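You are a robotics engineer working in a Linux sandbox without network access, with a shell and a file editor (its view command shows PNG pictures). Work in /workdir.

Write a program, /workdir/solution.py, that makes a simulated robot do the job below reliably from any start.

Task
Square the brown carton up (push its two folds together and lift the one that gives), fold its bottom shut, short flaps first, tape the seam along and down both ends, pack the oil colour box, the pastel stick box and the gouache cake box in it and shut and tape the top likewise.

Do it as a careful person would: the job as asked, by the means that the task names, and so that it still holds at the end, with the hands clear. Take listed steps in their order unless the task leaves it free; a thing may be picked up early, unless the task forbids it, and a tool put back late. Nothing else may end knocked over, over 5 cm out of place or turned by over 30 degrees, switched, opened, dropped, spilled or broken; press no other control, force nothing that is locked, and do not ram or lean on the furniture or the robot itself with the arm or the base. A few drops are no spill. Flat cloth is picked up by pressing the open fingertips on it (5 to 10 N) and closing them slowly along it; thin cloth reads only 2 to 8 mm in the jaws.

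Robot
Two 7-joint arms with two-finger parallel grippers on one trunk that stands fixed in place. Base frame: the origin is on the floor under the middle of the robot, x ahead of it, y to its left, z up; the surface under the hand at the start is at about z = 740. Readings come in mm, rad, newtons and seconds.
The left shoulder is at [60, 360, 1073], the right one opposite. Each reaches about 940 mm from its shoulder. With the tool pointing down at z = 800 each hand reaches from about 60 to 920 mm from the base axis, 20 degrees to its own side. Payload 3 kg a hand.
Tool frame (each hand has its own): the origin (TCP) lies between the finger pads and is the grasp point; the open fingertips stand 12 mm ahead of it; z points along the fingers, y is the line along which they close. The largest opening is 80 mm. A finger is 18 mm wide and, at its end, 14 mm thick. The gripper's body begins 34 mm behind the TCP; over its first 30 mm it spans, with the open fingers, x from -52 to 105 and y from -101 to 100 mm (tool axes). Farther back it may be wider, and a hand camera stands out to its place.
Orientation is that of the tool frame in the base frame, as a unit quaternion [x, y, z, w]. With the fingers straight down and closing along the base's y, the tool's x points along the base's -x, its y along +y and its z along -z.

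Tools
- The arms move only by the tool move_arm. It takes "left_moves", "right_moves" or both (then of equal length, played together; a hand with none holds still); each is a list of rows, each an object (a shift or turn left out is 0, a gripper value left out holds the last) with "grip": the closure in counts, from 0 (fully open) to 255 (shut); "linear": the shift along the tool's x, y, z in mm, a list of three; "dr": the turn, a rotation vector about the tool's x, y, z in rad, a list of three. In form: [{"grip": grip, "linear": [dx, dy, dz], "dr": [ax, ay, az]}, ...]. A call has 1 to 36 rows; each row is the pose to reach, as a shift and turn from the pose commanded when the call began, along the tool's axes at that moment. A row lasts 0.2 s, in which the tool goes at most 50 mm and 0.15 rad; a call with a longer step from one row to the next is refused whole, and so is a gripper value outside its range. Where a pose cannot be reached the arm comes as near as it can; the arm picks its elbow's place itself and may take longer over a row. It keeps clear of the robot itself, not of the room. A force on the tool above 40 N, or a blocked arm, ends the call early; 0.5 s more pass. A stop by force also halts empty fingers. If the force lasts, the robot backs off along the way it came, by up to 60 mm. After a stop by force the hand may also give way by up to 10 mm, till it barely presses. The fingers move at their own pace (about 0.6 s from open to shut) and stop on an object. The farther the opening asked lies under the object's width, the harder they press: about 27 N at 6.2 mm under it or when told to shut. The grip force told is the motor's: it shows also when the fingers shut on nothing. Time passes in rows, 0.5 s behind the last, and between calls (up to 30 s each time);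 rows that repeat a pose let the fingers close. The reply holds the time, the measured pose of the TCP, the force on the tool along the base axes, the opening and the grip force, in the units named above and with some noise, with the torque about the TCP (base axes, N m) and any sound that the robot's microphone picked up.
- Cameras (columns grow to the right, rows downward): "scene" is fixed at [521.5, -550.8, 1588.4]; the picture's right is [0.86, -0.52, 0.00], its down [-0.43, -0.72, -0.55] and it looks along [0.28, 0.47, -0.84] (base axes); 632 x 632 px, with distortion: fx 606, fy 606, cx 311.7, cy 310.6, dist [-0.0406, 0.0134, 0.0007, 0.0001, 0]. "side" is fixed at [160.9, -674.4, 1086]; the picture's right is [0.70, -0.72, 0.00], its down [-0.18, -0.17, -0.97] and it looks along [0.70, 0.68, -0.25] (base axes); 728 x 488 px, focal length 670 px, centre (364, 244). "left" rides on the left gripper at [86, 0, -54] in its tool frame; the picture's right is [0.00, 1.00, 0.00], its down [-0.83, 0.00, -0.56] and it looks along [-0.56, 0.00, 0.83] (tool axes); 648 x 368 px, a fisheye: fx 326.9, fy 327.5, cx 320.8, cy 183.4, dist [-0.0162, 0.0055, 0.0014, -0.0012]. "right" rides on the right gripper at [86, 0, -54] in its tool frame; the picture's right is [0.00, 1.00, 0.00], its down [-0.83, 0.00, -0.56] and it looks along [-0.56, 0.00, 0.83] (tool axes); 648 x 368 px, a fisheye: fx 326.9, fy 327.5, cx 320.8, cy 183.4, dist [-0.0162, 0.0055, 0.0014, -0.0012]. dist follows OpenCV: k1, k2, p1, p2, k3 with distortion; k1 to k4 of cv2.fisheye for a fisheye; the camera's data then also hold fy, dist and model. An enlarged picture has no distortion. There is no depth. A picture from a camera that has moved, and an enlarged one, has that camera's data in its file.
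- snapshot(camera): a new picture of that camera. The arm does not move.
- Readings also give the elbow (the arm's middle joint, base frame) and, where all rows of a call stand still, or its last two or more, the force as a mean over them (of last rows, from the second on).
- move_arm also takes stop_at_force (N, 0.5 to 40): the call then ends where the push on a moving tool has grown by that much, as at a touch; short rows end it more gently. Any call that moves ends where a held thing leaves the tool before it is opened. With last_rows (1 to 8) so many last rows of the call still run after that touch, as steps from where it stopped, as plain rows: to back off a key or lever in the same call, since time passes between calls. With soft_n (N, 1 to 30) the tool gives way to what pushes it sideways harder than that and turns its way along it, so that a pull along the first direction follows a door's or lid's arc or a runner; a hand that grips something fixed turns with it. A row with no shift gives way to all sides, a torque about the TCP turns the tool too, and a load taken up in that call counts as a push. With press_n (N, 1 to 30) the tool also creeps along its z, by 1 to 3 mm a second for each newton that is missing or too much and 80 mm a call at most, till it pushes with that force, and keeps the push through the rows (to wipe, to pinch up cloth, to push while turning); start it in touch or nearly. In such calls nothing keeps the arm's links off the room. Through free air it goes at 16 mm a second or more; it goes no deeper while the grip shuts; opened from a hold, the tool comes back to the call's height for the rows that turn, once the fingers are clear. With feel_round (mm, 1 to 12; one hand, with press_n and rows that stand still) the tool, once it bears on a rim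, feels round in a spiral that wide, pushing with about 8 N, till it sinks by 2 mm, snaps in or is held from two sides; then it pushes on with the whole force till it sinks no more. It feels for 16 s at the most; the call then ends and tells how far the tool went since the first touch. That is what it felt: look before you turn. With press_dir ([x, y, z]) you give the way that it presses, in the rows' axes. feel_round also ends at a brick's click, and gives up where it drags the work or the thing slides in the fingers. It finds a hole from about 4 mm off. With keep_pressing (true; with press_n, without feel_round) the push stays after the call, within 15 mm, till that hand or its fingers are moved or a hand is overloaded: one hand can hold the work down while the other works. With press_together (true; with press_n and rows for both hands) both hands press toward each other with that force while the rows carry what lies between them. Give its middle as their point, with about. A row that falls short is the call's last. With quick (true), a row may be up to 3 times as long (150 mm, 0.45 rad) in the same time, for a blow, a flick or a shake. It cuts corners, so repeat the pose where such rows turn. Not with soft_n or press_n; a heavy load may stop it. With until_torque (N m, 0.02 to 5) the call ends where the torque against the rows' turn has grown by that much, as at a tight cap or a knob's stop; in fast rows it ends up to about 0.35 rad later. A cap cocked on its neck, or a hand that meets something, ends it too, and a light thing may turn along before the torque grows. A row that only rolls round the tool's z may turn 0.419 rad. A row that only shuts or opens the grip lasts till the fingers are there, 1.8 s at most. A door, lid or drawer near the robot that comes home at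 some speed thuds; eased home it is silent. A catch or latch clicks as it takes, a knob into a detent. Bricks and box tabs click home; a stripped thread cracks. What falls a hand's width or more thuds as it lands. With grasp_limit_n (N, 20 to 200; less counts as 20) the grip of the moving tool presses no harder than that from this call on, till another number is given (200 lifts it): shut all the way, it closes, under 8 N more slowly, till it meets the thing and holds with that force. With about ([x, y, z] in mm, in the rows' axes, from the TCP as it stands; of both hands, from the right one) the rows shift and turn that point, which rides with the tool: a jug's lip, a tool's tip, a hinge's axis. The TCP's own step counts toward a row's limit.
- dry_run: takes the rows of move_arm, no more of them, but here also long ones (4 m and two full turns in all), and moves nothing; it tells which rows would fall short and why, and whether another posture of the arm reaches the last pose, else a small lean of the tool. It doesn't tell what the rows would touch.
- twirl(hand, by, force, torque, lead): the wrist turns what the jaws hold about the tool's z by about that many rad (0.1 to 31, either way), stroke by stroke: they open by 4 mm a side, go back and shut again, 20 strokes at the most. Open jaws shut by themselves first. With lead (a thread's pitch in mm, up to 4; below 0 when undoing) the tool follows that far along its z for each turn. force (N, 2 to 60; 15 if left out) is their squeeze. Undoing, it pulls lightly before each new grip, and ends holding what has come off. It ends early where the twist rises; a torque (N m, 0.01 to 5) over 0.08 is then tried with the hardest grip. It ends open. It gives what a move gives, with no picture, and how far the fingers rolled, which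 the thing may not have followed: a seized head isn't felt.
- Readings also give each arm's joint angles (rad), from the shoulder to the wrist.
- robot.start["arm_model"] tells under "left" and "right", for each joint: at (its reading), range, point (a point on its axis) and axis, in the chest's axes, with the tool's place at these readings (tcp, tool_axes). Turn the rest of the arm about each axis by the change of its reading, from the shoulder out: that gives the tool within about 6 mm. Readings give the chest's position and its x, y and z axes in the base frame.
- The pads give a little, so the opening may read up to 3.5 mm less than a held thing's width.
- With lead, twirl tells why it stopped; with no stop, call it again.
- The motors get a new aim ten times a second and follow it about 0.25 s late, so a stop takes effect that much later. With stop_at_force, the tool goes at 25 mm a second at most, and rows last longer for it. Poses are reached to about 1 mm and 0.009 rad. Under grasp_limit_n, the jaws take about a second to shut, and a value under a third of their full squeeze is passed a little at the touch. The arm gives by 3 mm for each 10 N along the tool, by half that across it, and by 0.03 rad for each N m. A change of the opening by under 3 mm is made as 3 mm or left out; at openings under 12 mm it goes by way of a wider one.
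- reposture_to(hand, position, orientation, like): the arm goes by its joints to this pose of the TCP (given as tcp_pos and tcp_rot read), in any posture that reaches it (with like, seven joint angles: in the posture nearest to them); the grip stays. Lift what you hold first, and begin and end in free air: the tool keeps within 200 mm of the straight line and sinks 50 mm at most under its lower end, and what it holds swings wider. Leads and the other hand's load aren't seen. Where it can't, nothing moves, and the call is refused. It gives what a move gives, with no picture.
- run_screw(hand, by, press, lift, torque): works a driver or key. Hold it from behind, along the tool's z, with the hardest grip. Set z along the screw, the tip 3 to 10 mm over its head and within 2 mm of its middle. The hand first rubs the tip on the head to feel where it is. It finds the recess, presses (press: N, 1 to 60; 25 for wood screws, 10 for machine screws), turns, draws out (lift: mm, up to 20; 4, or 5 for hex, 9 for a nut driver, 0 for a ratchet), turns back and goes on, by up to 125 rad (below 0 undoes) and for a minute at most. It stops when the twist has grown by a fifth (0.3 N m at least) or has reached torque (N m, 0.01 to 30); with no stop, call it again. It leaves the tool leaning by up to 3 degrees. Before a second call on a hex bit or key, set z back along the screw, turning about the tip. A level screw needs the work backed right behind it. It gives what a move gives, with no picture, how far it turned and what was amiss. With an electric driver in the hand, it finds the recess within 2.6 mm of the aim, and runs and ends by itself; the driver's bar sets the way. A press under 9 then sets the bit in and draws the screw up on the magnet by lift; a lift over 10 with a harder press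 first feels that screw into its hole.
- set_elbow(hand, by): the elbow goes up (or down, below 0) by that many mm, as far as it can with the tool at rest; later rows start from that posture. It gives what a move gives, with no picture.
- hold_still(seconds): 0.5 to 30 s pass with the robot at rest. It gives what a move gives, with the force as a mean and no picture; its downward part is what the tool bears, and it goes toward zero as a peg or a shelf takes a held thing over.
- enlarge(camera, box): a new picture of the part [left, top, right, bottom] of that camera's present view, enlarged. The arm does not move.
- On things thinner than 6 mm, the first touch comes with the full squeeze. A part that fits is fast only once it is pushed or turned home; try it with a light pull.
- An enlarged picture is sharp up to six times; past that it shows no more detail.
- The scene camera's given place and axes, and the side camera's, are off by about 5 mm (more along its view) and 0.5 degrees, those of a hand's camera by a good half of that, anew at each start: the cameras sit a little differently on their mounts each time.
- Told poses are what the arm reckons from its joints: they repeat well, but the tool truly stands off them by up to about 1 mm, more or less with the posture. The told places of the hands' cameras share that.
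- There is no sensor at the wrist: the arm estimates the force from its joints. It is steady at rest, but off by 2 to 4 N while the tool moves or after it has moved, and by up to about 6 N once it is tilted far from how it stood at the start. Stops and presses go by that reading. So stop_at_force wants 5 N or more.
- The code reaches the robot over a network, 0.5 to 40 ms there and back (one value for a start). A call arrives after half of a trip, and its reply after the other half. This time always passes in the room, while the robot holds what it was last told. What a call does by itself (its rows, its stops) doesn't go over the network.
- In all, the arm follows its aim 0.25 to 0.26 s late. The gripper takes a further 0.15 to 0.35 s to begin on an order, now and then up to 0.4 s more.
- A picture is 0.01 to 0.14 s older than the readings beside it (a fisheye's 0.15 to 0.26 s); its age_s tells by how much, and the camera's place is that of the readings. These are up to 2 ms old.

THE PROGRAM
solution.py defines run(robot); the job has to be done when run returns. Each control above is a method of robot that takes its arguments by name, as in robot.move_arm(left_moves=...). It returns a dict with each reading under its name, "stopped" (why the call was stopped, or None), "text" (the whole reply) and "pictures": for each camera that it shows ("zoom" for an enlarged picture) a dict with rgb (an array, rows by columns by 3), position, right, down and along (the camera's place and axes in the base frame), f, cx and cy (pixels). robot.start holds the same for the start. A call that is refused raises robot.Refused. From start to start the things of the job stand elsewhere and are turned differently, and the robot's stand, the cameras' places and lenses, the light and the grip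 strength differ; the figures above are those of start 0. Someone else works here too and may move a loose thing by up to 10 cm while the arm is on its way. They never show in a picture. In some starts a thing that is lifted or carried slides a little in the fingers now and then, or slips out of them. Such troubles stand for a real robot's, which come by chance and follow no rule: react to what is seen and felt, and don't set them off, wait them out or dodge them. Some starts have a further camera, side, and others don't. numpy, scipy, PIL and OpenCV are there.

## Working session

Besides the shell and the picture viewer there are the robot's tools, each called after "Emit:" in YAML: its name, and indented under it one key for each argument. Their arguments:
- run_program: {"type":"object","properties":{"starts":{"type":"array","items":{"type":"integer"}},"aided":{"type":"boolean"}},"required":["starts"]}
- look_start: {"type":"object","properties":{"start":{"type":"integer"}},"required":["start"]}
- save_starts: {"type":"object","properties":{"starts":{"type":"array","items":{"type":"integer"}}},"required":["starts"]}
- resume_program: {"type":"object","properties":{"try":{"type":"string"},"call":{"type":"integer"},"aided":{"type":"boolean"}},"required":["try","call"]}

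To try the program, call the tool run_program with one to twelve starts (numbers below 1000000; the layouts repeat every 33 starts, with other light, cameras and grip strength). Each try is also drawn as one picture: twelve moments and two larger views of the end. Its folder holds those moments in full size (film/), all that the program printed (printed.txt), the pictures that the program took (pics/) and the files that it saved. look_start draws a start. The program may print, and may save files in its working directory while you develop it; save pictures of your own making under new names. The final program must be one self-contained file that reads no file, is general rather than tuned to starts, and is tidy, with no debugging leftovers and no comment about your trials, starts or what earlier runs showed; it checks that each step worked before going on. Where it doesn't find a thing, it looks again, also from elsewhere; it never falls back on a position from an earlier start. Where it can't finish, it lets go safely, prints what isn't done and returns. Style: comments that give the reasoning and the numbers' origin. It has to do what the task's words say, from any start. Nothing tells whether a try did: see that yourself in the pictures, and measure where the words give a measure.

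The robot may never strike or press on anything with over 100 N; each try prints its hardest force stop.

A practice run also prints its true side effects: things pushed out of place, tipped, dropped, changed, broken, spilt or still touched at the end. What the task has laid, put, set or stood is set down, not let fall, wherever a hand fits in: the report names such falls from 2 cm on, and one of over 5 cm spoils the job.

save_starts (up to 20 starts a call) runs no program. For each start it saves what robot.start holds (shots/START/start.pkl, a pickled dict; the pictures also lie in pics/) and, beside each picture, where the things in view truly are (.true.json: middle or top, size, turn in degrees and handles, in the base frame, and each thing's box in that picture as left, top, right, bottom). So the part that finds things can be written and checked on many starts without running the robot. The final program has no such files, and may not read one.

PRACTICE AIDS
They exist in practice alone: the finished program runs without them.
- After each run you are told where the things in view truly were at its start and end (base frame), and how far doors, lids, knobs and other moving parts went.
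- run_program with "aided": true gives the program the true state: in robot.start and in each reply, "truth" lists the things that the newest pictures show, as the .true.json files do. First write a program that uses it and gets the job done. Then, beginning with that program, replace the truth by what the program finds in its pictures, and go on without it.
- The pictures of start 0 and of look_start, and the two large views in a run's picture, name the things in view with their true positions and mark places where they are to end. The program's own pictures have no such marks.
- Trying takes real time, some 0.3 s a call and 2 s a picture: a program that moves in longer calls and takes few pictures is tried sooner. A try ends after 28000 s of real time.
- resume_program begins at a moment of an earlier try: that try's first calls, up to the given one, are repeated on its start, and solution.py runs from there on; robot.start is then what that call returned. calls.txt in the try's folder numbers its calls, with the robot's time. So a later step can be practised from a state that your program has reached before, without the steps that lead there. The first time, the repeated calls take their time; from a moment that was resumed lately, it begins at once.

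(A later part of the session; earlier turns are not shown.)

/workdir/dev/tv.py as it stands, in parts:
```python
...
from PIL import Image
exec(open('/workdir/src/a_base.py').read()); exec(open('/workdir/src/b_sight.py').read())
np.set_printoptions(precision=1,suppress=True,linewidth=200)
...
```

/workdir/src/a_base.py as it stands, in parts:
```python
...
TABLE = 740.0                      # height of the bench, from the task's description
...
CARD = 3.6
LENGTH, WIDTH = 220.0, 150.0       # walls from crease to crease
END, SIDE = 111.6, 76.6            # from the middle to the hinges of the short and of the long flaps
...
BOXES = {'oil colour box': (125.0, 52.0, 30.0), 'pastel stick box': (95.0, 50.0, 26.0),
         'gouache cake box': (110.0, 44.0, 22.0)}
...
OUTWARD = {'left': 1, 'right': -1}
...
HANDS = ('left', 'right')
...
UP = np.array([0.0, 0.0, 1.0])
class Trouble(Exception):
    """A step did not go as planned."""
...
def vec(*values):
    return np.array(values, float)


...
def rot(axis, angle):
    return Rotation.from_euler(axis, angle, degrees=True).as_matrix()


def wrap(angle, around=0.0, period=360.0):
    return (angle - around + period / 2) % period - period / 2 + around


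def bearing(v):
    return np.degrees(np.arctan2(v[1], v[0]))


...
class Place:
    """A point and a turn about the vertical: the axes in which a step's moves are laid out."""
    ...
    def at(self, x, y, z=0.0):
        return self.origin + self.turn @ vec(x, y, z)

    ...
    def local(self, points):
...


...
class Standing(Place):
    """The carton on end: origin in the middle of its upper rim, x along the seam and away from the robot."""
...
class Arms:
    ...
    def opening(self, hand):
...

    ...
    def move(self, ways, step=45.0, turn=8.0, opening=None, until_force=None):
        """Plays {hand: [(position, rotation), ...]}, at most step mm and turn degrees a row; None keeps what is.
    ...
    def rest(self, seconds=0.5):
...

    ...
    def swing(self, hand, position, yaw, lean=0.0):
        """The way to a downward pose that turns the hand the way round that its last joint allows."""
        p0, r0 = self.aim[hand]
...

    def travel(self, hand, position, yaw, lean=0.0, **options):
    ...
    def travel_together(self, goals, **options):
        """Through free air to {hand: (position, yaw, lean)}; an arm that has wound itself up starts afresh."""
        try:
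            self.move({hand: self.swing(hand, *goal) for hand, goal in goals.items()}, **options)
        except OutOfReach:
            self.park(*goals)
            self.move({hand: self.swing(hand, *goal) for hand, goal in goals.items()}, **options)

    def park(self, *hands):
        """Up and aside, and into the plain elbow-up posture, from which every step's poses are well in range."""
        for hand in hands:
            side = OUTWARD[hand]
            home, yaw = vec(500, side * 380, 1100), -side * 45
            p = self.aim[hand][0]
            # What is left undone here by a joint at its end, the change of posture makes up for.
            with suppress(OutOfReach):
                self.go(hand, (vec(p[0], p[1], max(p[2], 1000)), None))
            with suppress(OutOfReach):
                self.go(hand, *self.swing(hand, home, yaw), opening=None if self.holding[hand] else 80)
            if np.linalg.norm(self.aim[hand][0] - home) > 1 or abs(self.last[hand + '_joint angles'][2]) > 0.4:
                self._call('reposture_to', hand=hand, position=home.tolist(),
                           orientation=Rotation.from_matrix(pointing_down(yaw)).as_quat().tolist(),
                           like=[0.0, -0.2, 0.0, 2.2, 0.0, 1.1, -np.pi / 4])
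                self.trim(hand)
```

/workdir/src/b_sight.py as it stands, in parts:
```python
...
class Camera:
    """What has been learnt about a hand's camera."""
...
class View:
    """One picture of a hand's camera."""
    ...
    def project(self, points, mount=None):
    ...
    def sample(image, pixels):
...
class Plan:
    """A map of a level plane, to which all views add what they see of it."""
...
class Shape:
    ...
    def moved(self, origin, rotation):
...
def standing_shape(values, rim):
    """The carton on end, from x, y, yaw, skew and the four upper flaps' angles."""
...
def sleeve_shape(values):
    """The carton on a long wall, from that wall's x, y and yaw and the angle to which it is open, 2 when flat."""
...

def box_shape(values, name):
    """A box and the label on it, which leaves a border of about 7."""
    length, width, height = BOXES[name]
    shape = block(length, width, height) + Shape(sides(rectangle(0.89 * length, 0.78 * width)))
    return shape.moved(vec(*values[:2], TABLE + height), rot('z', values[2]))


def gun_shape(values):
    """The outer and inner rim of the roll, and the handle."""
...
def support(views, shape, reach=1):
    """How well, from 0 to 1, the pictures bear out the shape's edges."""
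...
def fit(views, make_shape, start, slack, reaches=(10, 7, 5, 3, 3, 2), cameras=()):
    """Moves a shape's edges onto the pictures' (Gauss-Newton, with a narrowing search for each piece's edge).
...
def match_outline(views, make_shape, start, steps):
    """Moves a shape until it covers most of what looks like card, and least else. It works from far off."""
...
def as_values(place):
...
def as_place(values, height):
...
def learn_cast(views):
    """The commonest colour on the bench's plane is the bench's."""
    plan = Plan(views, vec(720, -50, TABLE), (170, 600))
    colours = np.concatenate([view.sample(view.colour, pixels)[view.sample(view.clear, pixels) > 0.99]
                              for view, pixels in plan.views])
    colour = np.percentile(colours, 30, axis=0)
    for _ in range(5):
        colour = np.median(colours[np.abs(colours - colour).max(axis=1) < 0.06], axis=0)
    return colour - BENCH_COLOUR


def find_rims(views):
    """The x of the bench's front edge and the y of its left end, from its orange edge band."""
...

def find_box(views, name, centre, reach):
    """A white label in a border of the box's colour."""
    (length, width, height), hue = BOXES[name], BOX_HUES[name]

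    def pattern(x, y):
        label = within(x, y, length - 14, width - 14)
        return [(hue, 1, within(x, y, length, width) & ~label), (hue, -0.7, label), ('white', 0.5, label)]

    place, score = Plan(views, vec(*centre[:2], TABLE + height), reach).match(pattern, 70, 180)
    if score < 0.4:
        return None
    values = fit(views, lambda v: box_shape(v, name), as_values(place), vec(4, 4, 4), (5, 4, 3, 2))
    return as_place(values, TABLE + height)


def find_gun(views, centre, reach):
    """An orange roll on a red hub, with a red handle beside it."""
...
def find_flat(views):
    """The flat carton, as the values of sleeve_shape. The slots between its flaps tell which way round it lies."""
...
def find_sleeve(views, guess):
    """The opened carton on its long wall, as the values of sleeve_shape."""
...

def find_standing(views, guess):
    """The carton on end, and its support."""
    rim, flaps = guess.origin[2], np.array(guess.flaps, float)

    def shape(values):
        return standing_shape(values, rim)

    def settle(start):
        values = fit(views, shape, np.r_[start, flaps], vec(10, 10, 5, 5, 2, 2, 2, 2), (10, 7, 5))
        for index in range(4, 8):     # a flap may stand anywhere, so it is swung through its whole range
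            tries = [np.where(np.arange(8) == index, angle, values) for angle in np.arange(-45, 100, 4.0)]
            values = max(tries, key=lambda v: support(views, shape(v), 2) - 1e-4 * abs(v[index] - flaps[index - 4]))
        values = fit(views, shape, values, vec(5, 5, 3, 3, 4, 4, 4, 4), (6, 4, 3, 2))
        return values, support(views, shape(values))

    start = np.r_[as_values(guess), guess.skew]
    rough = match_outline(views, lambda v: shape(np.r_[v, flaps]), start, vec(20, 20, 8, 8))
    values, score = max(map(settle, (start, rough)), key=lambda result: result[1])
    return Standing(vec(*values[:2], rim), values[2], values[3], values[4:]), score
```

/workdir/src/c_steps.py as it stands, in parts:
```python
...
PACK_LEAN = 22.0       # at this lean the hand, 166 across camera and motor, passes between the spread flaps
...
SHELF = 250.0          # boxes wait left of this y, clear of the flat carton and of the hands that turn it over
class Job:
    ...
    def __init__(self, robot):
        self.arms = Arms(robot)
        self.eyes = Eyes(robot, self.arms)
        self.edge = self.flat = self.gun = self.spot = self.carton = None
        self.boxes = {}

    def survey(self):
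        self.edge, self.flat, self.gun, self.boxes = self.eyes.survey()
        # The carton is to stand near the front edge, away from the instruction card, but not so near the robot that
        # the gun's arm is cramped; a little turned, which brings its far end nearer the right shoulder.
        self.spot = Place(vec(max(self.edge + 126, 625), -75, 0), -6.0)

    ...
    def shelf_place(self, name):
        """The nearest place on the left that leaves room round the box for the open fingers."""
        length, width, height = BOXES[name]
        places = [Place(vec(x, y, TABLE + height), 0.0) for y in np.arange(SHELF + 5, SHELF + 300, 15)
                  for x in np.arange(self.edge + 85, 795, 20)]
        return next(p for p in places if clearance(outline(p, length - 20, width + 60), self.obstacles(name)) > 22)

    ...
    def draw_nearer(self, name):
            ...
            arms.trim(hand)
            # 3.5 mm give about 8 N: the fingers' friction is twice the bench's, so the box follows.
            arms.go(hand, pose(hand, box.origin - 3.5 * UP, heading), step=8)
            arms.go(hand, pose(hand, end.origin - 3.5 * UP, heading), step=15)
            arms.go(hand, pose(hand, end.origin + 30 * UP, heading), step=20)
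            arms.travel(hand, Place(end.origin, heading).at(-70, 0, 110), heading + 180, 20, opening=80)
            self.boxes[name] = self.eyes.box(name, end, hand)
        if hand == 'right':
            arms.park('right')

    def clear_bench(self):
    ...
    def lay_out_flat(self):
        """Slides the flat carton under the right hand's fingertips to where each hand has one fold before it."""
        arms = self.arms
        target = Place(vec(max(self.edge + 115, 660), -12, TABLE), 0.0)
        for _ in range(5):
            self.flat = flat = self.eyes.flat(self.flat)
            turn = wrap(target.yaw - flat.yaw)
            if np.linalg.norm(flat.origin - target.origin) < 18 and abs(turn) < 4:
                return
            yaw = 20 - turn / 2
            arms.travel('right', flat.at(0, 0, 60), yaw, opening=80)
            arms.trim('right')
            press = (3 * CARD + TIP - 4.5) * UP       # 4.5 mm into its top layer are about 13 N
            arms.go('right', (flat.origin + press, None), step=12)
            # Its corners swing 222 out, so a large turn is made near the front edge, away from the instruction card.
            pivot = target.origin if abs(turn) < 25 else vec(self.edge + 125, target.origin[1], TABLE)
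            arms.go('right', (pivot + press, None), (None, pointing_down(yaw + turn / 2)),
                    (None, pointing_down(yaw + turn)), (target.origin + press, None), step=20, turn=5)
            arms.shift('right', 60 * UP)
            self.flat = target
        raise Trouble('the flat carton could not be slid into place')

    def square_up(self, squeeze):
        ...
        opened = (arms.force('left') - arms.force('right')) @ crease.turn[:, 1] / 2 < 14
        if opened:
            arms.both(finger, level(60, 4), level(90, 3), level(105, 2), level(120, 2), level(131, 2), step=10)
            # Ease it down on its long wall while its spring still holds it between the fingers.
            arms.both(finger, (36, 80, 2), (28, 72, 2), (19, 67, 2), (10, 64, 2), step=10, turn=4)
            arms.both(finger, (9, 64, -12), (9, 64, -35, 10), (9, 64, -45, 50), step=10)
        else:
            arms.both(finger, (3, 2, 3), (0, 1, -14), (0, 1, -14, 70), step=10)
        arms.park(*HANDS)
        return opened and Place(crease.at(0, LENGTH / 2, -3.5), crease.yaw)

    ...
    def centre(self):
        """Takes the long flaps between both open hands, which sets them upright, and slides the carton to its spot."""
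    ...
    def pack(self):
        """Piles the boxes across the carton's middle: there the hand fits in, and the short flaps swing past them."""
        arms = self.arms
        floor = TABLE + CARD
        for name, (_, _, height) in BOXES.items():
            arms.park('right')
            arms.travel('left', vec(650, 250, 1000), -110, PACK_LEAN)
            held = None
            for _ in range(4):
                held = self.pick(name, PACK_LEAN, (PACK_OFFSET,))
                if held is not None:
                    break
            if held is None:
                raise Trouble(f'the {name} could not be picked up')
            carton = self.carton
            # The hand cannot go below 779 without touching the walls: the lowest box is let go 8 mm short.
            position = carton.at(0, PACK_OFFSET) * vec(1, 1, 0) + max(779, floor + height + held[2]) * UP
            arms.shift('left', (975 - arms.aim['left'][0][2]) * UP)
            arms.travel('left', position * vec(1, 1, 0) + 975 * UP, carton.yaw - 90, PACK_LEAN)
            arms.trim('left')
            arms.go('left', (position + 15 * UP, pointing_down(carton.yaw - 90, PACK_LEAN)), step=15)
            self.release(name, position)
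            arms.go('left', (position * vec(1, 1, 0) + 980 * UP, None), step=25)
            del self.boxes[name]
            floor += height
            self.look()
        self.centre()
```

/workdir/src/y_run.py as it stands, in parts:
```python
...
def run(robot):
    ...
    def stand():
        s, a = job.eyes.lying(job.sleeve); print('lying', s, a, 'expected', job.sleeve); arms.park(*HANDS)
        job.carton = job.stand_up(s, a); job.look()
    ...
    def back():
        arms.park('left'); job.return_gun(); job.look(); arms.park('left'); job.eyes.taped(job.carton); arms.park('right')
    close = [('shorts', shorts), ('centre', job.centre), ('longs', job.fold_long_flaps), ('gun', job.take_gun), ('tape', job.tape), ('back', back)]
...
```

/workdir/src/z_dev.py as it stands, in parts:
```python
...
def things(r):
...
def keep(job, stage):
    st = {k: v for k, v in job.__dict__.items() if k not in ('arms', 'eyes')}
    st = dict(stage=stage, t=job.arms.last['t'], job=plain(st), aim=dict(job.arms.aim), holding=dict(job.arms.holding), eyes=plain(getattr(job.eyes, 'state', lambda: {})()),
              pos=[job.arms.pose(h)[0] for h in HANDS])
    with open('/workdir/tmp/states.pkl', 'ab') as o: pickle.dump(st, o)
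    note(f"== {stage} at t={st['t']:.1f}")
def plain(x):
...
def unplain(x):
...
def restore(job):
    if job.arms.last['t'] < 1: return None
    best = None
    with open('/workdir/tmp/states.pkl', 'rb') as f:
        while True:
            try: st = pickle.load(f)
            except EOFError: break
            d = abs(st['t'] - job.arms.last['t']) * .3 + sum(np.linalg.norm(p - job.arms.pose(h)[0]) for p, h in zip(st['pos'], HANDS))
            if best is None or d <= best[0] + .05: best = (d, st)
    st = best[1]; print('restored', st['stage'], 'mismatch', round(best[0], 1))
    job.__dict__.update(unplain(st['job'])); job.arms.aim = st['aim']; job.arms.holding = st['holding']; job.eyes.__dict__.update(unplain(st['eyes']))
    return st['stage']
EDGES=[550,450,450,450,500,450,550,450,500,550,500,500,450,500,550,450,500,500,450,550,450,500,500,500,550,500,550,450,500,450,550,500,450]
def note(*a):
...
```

```bash
cd /workdir; python3 - <<'E'
p='/workdir/src/b_sight.py'; s=open(p).read()
a=s.index("def find_standing")
s=s[:a]+'''def find_standing(views, guess):
    """The carton on end, and its support."""
    rim, flaps = guess.origin[2], np.array(guess.flaps, float)
    shut = flaps.min() > 80

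    def shape(values):
        return standing_shape(values, rim)

    def settle(start):
        slack = vec(10, 10, 5, 0.3, 0.1, 0.1, 0.1, 0.1) if shut else vec(10, 10, 5, 5, 2, 2, 2, 2)
        values = fit(views, shape, np.r_[start, flaps], slack, (10, 7, 5))
        # A flap may stand anywhere, so it is swung through its range. The tape's edge would pass for one at 70.
        angles = np.r_[np.arange(-45, 62 if shut else 90, 4.0), 90]
        for index in (6, 7) if shut else (6, 7, 4, 5):
            tries = [np.where(np.arange(8) == index, angle, values) for angle in angles]
            values = max(tries, key=lambda v: support(views, shape(v), 2) - 3e-4 * abs(v[index] - flaps[index - 4]))
        values = fit(views, shape, values, slack, (6, 4, 3, 2))
        return values, support(views, shape(values))

    start = np.r_[as_values(guess), guess.skew]
    rough = match_outline(views, lambda v: shape(np.r_[v, start[len(v):], flaps]), start[:4 - shut], vec(20, 20, 8, 8)[:4 - shut])
    values, score = max(map(settle, (start, np.r_[rough, start[len(rough):]])), key=lambda result: result[1])
    return Standing(vec(*values[:2], rim), values[2], values[3], values[4:]), score


def shows_tape(view, carton, stations):
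    """For each (x, z) on the shut carton's middle line, whether it is redder than the card beside it.

    Tape adds 0.07 to log R/G where it glares and 0.25 where it does not.
    """
    across = rot('z', carton.skew)[:, 1]
    points = np.array([[carton.at(*(vec(x, 0, z) + y * across)) for y in (-12, -7, 7, 12, -52, -42, 42, 52)]
                       for x, z in stations])
    pixels = view.project(points)
    red = view.sample(view.colour, pixels)[..., 0]
    return (red[:, :4].mean(axis=1) - np.median(red[:, 4:], axis=1) > 0.045) & (view.sample(view.clear, pixels).min(axis=1) > 0.99)


def calibrate(views, flat, gun, boxes):
    """Fits the cameras' mounts so that all views agree on the things, whose sizes are known."""
    def scene(values):
        shape = sleeve_shape(np.r_[values[:3], 2]) + gun_shape(values[3:6])
        for name, box in zip(boxes, values[6:].reshape(-1, 3)):
            shape += box_shape(box, name)
        return shape

    start = np.concatenate([flat[:3], *map(as_values, (gun, *boxes.values()))])
    cameras = list({id(view.camera): view.camera for view in views}.values())
    fit(views, scene, start, np.full(len(start), 5.0), (6, 5, 4, 3, 3, 2, 2), cameras)
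'''
s=s.replace('''def find_box(views, name, centre, reach):
    """A white label in a border of the box's colour."""''','''def find_box(views, name, centre, reach, floor=TABLE):
    """A white label in a border of the box's colour."""''')
s=s.replace("place, score = Plan(views, vec(*centre[:2], TABLE + height), reach)","place, score = Plan(views, vec(*centre[:2], floor + height), reach)")
s=s.replace("lambda v: box_shape(v, name), as_values(place)","lambda v: box_shape(v, name, floor), as_values(place)")
s=s.replace("return as_place(values, TABLE + height)","return as_place(values, floor + height)")
s=s.replace("def box_shape(values, name):","def box_shape(values, name, floor=TABLE):").replace("return shape.moved(vec(*values[:2], TABLE + height), rot('z', values[2]))","return shape.moved(vec(*values[:2], floor + height), rot('z', values[2]))")
open(p,'w').write(s)
E
cat > src/b_eyes.py <<'E'


class Eyes:
    """Takes the hands' cameras to where they see well, and finds things in their pictures."""
    BENCH = (vec(720, -50), (300, 720))       # middle and reach of all that the arms can get at

    def __init__(self, robot, arms):
        self.robot, self.arms = robot, arms
        self.cameras = {hand: Camera() for hand in HANDS}

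    def shoot(self, *hands):
        self.arms.rest()                      # a picture is up to 0.26 s old, and the arm lags by as much
        return [View(self.robot.snapshot(camera=hand)['pictures'][hand], self.arms.opening(hand), self.cameras[hand])
                for hand in hands]

    def overview(self, hands=HANDS, shift=0.0):
        """Three views of the bench for each hand, from above the tallest thing on it and turned three ways."""
        arms, views = self.arms, []
        arms.move({hand: [(arms.aim[hand][0] * vec(1, 1, 0) + 1120 * UP, None)] for hand in hands})
        for x, y, z, yaw in ((520, 170, 1100, 55), (470, 320, 1180, 0), (640, 170, 1080, -90)):
            arms.travel_together({hand: (vec(x + shift, -90 + OUTWARD[hand] * y, z + abs(shift)), OUTWARD[hand] * yaw, 0)
                                  for hand in hands}, opening=80)
            views += self.shoot(*hands)
        arms.park(*hands)
        return views

    def survey(self):
        """The bench's front edge and left end, the flat carton, the gun and the boxes."""
        for shift in (0, 40, -40):
            views = self.overview(shift=shift)
            for camera in self.cameras.values():
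                camera.cast = learn_cast([view for view in views if view.camera is camera])
            flat, gun = find_flat(views), find_gun(views, *self.BENCH)
            boxes = {name: find_box(views, name, *self.BENCH) for name in BOXES}
            if flat is not None and gun and all(boxes.values()):
                calibrate(views, flat, gun, boxes)
                return *find_rims(views), self.middle_of(flat), gun, boxes
        raise Trouble('not all things were found on the bench')

    def search(self, what, hand, find):
        """Looks from where the hand is, then from 120 higher, then all over the bench."""
        found = find(self.shoot(hand), False)
        if found is None:
            self.arms.shift(hand, vec(-40, 0, 120), opening=80)
            found = find(self.shoot(hand), False)
        for shift in (0, 40):
            if found is None:
                found = find(self.overview([hand], shift), True)
        if found is None:
            raise Trouble(f'the {what} is not to be seen')
        return found

    def box(self, name, guess, hand='left'):
        return self.search(name, hand, lambda views, anywhere: find_box(
            views, name, *(self.BENCH if anywhere else (guess.origin, (220, 220)))))

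    def gun(self, guess):
        return self.search('tape gun', 'right', lambda views, anywhere: find_gun(
            views, *(self.BENCH if anywhere else (guess.origin, (320, 320)))))

    @staticmethod
    def middle_of(flat):
        return Place(as_place(flat, TABLE).at(0, -WIDTH / 2), flat[2])

    def flat(self, guess):
        self.arms.travel('right', guess.origin + vec(-130, 0, 340), 0, opening=80)
        return self.middle_of(self.search('flat carton', 'right', lambda views, _: find_flat(views)))

    def hover(self, place, height, hands=HANDS, shift=0.0):
        """From the two sides, and with the cameras outward, each hand sees the whole carton and not the other hand."""
        self.arms.travel_together({hand: (place.at(shift - 50, OUTWARD[hand] * 140) * vec(1, 1, 0) + height * UP,
                                          place.yaw - 90 * OUTWARD[hand], 0) for hand in hands}, opening=80)
        return self.shoot(*hands)

    def lying(self, guess):
        """The sleeve's lower wall, and the angle to which it is open."""
        views = self.hover(Place(guess.at(0, 30), guess.yaw), 1120)
        values = find_sleeve(views, np.r_[as_values(guess), 70])
        return as_place(values, TABLE), values[3]

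    def standing(self, guess, hands=HANDS):
        for higher, shift in ((0, 0), (40, 20), (60, -30)):
            views = self.hover(guess, guess.origin[2] + 255 + higher, hands, shift)
            carton, score = find_standing(views, guess)
            if score > 0.45 and np.linalg.norm(carton.origin - guess.origin) < 60:
                return carton
            if score > 0.45:
                guess = carton
        raise Trouble('the carton does not stand as it should')

    def taped(self, carton):
        """Whether tape lies all along the seam and 45 down both ends, seen by the right hand from each end."""
        seam = [(x, CARD / 2) for x in range(-100, 101, 20)]
        along, tails = np.zeros(len(seam), bool), []
        for end, x, yaw in ((-1, -140, 0), (1, 125, 180)):
            self.arms.travel('right', carton.at(x, 0, 110), carton.yaw + yaw, opening=80)
            view, = self.shoot('right')
            along |= shows_tape(view, carton, seam)
            tails += [*shows_tape(view, carton, [(end * (END + CARD / 2), -z) for z in (15, 30, 45)])]
        return along.all() and all(tails)

    def packed(self, name, carton, floor):
        """Where the box lies in the carton, seen by the left hand as it comes up out of it; None if it is not there."""
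        return find_box(self.shoot('left'), name, carton.origin, (160, 160), floor)
E
python3 - <<'E'
p='/workdir/src/c_steps.py'; s=open(p).read()
s=s.replace("self.edge = self.flat = self.gun","self.edge = self.left_end = self.flat = self.gun")
s=s.replace("self.edge, self.flat, self.gun, self.boxes = self.eyes.survey()","self.edge, self.left_end, self.flat, self.gun, self.boxes = self.eyes.survey()")
s=s.replace('''        places = [Place(vec(x, y, TABLE + height), 0.0) for y in np.arange(SHELF + 5, SHELF + 300, 15)
                  for x in np.arange(self.edge + 85, 795, 20)]''','''        gap = self.left_end + 10          # the next bench, which is as high, begins 20 from this one
        places = [Place(vec(x, y, TABLE + height), 0.0) for y in np.arange(SHELF + 5, SHELF + 300, 10)
                  for x in np.arange(self.edge + 85, 795, 20) if abs(y - gap) > width / 2 + 2]''')
s=s.replace('''        for _ in range(5):
            self.flat = flat''','''        for _ in range(8):
            self.flat = flat''')
s=s.replace('''            yaw = 20 - turn / 2
''','''            turn = np.clip(1.25 * turn, -120, 120)     # it lags behind the fingers' turn by about a quarter
            yaw = 20 - turn / 2
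''')
s=s.replace("            arms.park('right')\n            arms.travel('left', vec(650, 250, 1000), -110, PACK_LEAN)","            arms.park(*HANDS)\n            arms.travel('left', vec(650, 250, 1000), -110, PACK_LEAN)")
s=s.replace('''            del self.boxes[name]
''','''            del self.boxes[name]
            box = self.eyes.packed(name, carton, floor)
''')
open(p,'w').write(s)
p='/workdir/src/a_base.py'; s=open(p).read()
s=s.replace('''        try:
            self.move({hand: self.swing(hand, *goal) for hand, goal in goals.items()}, **options)
        except OutOfReach:
            self.park(*goals)
            self.move({hand: self.swing(hand, *goal) for hand, goal in goals.items()}, **options)
''','''        with suppress(OutOfReach):
            self.move({hand: self.swing(hand, *goal) for hand, goal in goals.items()}, **options)
            # With the upper arm upright, joints 1 and 3 are in line and may creep against each other.
            if all(abs(self.last[hand + '_joint angles'][2]) < 1.9 for hand in goals):
                return
        self.park(*goals)
        self.move({hand: self.swing(hand, *goal) for hand, goal in goals.items()}, **options)
''')
open(p,'w').write(s)
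p='/workdir/src/z_dev.py'; s=open(p).read()
s=s.replace("eyes=plain(getattr(job.eyes, 'state', lambda: {})()),","eyes={h: dict(c.__dict__) for h, c in job.eyes.cameras.items()},")
s=s.replace("job.eyes.__dict__.update(unplain(st['eyes']))","job.eyes.cameras.update({h: Camera(**d) for h, d in st['eyes'].items()})")
s+='''
class Spy:
    """logs pictures and compares what Eyes find with the truth (if aided)"""
    def __init__(self, robot): self.r = robot; self.pics = []; self.T = {}; self.n = 0
    def __getattr__(self, k): return getattr(self.r, k)
    def snapshot(self, camera):
        r = self.r.snapshot(camera=camera); self.T.update(things(r)); self.pics.append({**r['pictures'][camera], 'hand': camera, 'opening': r[camera + '_opening']}); return r
def true_standing(T):
    P = lambda n: vec(*T['brown carton' + n]['centre'])
    f, k = P(''), P(' back wall'); c = (f + k) / 2; es = (f - k) * np.sign((f - k)[1])
    yaw = wrap(T['brown carton']['yaw'], 0, 180); end = 'bottom' if c[2] > 830 else 'top'
    out = Standing(vec(c[0], c[1], 0), yaw, wrap(bearing(es) - 90 - yaw), np.full(4, np.nan))
    for w in ('right', 'left', 'back', 'front'):
        t = T.get(f'brown carton {w} {end} flap')
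        if t: p = out.local(vec(*t['pivot'])); out.flaps[int(p[0] > 0) if w in ('right', 'left') else 2 + int(p[1] > 0)] = t['now']
    return out
def sv(c): return np.r_[c.origin[:2], c.yaw, c.skew, c.flaps]
def spied(kind):
    f0 = getattr(Eyes, kind)
    def f(self, *a):
        if not isinstance(self.robot, Spy): self.robot = Spy(self.robot)
        s = self.robot; s.pics, s.T = [], {}; out = 'failed'
        try:
            out = f0(self, *a); return out
        finally:
            s.n += 1; os.makedirs('obs', exist_ok=True); T = s.T
            g = next((x for x in a if isinstance(x, Place)), None)
            pickle.dump(dict(kind=kind, pics=s.pics, truth=T, guess=plain(g), args=[plain(x) for x in a], cams={h: dict(c.__dict__) for h, c in self.cameras.items()}), open(f'obs/{s.n:03d}_{kind}.pkl', 'wb'))
            tv = lambda n: vec(*T[n]['centre'][:2], T[n]['yaw']); val = out; err = ''
            try:
                if kind == 'survey': val = (out[:2], [c.mount for c in self.cameras.values()]); err = [as_values(out[2]) - as_values(self.middle_of(tv('brown carton') + (0, 0, 90)))] + [wrap(as_values(b) - tv(n), 0, 180) for n, b in out[4].items()]
                elif kind in ('box', 'packed'): val = (a[0][:3], as_values(out)); err = wrap(val[1] - tv(a[0]), 0, 180)
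                elif kind == 'gun': val = as_values(out); err = val - tv('red tape gun')
                elif kind == 'flat': val = as_values(out); err = val - as_values(self.middle_of(tv('brown carton') + (0, 0, 90)))
                elif kind == 'lying': val = np.r_[as_values(out[0]), out[1]]; err = val[:3] - tv('brown carton') - (0, 0, 90)
                elif kind == 'standing': val = sv(out); err = val - sv(true_standing(T))
            except Exception: pass
            note(f'{s.n} {kind}[{len(s.pics)}]', val, 'ERR', err)
    setattr(Eyes, kind, f)
for _k in ('survey', 'box', 'gun', 'flat', 'lying', 'standing', 'taped', 'packed'): spied(_k)
'''
s=s.replace("EDGES=[550","#EDGES=[550")
open(p,'w').write(s)
p='/workdir/src/y_run.py'; s=open(p).read()
s=s.replace("; print('lying', s, a, 'expected', job.sleeve)","").replace("job.eyes.taped(job.carton);","print('taped', job.eyes.taped(job.carton));")
open(p,'w').write(s)
E
sed -i 's/b_truth.py/b_sight.py b_eyes.py/' dev/m; dev/m; mv src/b_truth.py dev/; python3 tmp/t2.py 063_start18 055_start23 | grep -E "02[24]_st|01[68]_st|001_st"
```

```text
063_start18 016_standing 0.62 err [ 2.3 -0.8 -0.   0.2 -0.3 -1.6 -0.7  2.6] guess err [-0.1 -0.3  0.   0.2  0.   0.   0.  -0.1] 2.2s
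063_start18 018_standing 0.66 err [ 1.4 -4.8  0.4 -0.2 -1.2  0.2 -0.3  1.6] guess err [0.5 0.  0.3 0.  0.  1.6 0.  0. ] 2.3s
063_start18 022_standing 0.59 err [ 0.1 -6.6 -0.2 -1.   0.   0.  -0.2 -0.3] guess err [ 3.5  4.   0.  -1.1  0.   0.  -0.2 -0.3] 0.4s
063_start18 024_standing 0.61 err [  2.1  -1.2  -0.1   0.9  -0.   -0.  -47.3  -0.3] guess err [-13.5   0.   -2.    0.9   0.    0.   -0.1   0. ] 0.7s
055_start23 001_standing 0.61 err [  1.5   0.8   0.   -0.7   0.    0.  -47.3  -0.3] guess err [ 0.  -2.   0.1 -0.1  0.   0.  -0.2  0. ] 0.8s
055_start23 016_standing 0.68 err [-2.9  0.5 -0.3 -0.2 -0.   0.  -0.3 -0.1] guess err [ 0.5  0.5 -0.1 -0.3  0.   0.  -0.3 -0.1] 0.5s
055_start23 018_standing 0.60 err [  0.9   1.2  -1.3   0.    0.   -0.  -47.3  -0.3] guess err [-5.  -1.  -0.9  0.2  0.   0.   0.  -0.2] 0.7s
```

```bash
cd /workdir; python3 - <<'E'
p='/workdir/src/b_sight.py'; s=open(p).read()
a=s.index("def find_standing"); b=s.index("def shows_tape")
s=s[:a]+'''def find_shut(views, guess):
    """The carton on end with its upper flaps down, and its support; none if the dark inside shows between them."""
    def shape(values):
        return standing_shape(np.r_[values, 0, 90, 90, 90, 90], guess.origin[2])

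    starts = as_values(guess), match_outline(views, shape, as_values(guess), vec(20, 20, 8))
    values = max((fit(views, shape, start, vec(10, 10, 5)) for start in starts), key=lambda v: support(views, shape(v)))
    carton = Standing(vec(*values[:2], guess.origin[2]), values[2], 0.0, np.full(4, 90.0))
    spots = np.array([[carton.at(x, y, CARD / 2) for x in (0, 10, 20)] for y in (-55, -45, -35, 35, 45, 55)])
    even = all(np.ptp(np.median(view.sample(view.light, view.project(spots)), axis=1)) < 0.4 for view in views)
    return carton, even * support(views, shape(values))


def find_standing(views, guess):
    """The carton on end, and its support."""
    rim, flaps = guess.origin[2], np.array(guess.flaps, float)
    if flaps.min() == 90:
        carton, score = find_shut(views, guess)
        if score:
            return carton, score
        flaps = vec(60, 60, 45, 45)       # as they spring back

    def shape(values):
        return standing_shape(values, rim)

    def settle(start):
        values = fit(views, shape, np.r_[start, flaps], vec(10, 10, 5, 5, 2, 2, 2, 2), (10, 7, 5))
        for index in (6, 7, 4, 5):        # a flap may stand anywhere, so it is swung through its whole range
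            tries = [np.where(np.arange(8) == index, angle, values) for angle in np.arange(-44, 90, 4.0)]
            values = max(tries, key=lambda v: support(views, shape(v), 2) - 3e-4 * abs(v[index] - flaps[index - 4]))
        values = fit(views, shape, values, vec(5, 5, 3, 3, 4, 4, 4, 4), (6, 4, 3, 2))
        return values, support(views, shape(values))

    start = np.r_[as_values(guess), guess.skew]
    rough = match_outline(views, lambda v: shape(np.r_[v, flaps]), start, vec(20, 20, 8, 8))
    values, score = max(map(settle, (start, rough)), key=lambda result: result[1])
    return Standing(vec(*values[:2], rim), values[2], values[3], values[4:]), score


'''+s[b:]
open(p,'w').write(s)
E
dev/m; python3 tmp/t2.py 063_start18 055_start23 | grep -E "02[24]_st|01[68]_st|001_st"
```

```text
063_start18 016_standing 0.62 err [ 2.2 -1.  -0.1  0.3 -0.2 -1.7 -0.5  2.4] guess err [-0.1 -0.3  0.   0.2  0.   0.   0.  -0.1] 1.7s
063_start18 018_standing 0.66 err [ 1.4 -4.7  0.2  0.  -1.1  1.1 -0.4  1.9] guess err [0.5 0.  0.3 0.  0.  1.6 0.  0. ] 1.8s
063_start18 022_standing 0.60 err [-1.5 -5.5 -1.   1.9  0.   0.  -0.2 -0.3] guess err [ 3.5  4.   0.  -1.1  0.   0.  -0.2 -0.3] 0.2s
063_start18 024_standing 0.59 err [ 3.2 -1.5 -0.5  2.8  0.   0.  -0.3 -0.3] guess err [-13.5   0.   -2.    0.9   0.    0.   -0.1   0. ] 0.2s
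055_start23 001_standing 0.55 err [ 0.3  1.  -0.1  2.2  0.   0.  -0.3 -0.3] guess err [ 0.  -2.   0.1 -0.1  0.   0.  -0.2  0. ] 0.2s
055_start23 016_standing 0.68 err [-2.7  0.5 -0.3 -0.4  0.   0.  -0.3 -0.1] guess err [ 0.5  0.5 -0.1 -0.3  0.   0.  -0.3 -0.1] 0.1s
055_start23 018_standing 0.59 err [ 1.5  1.7 -0.4 -0.1  0.   0.  -0.3 -0.3] guess err [-5.  -1.  -0.9  0.2  0.   0.   0.  -0.2] 0.2s
```

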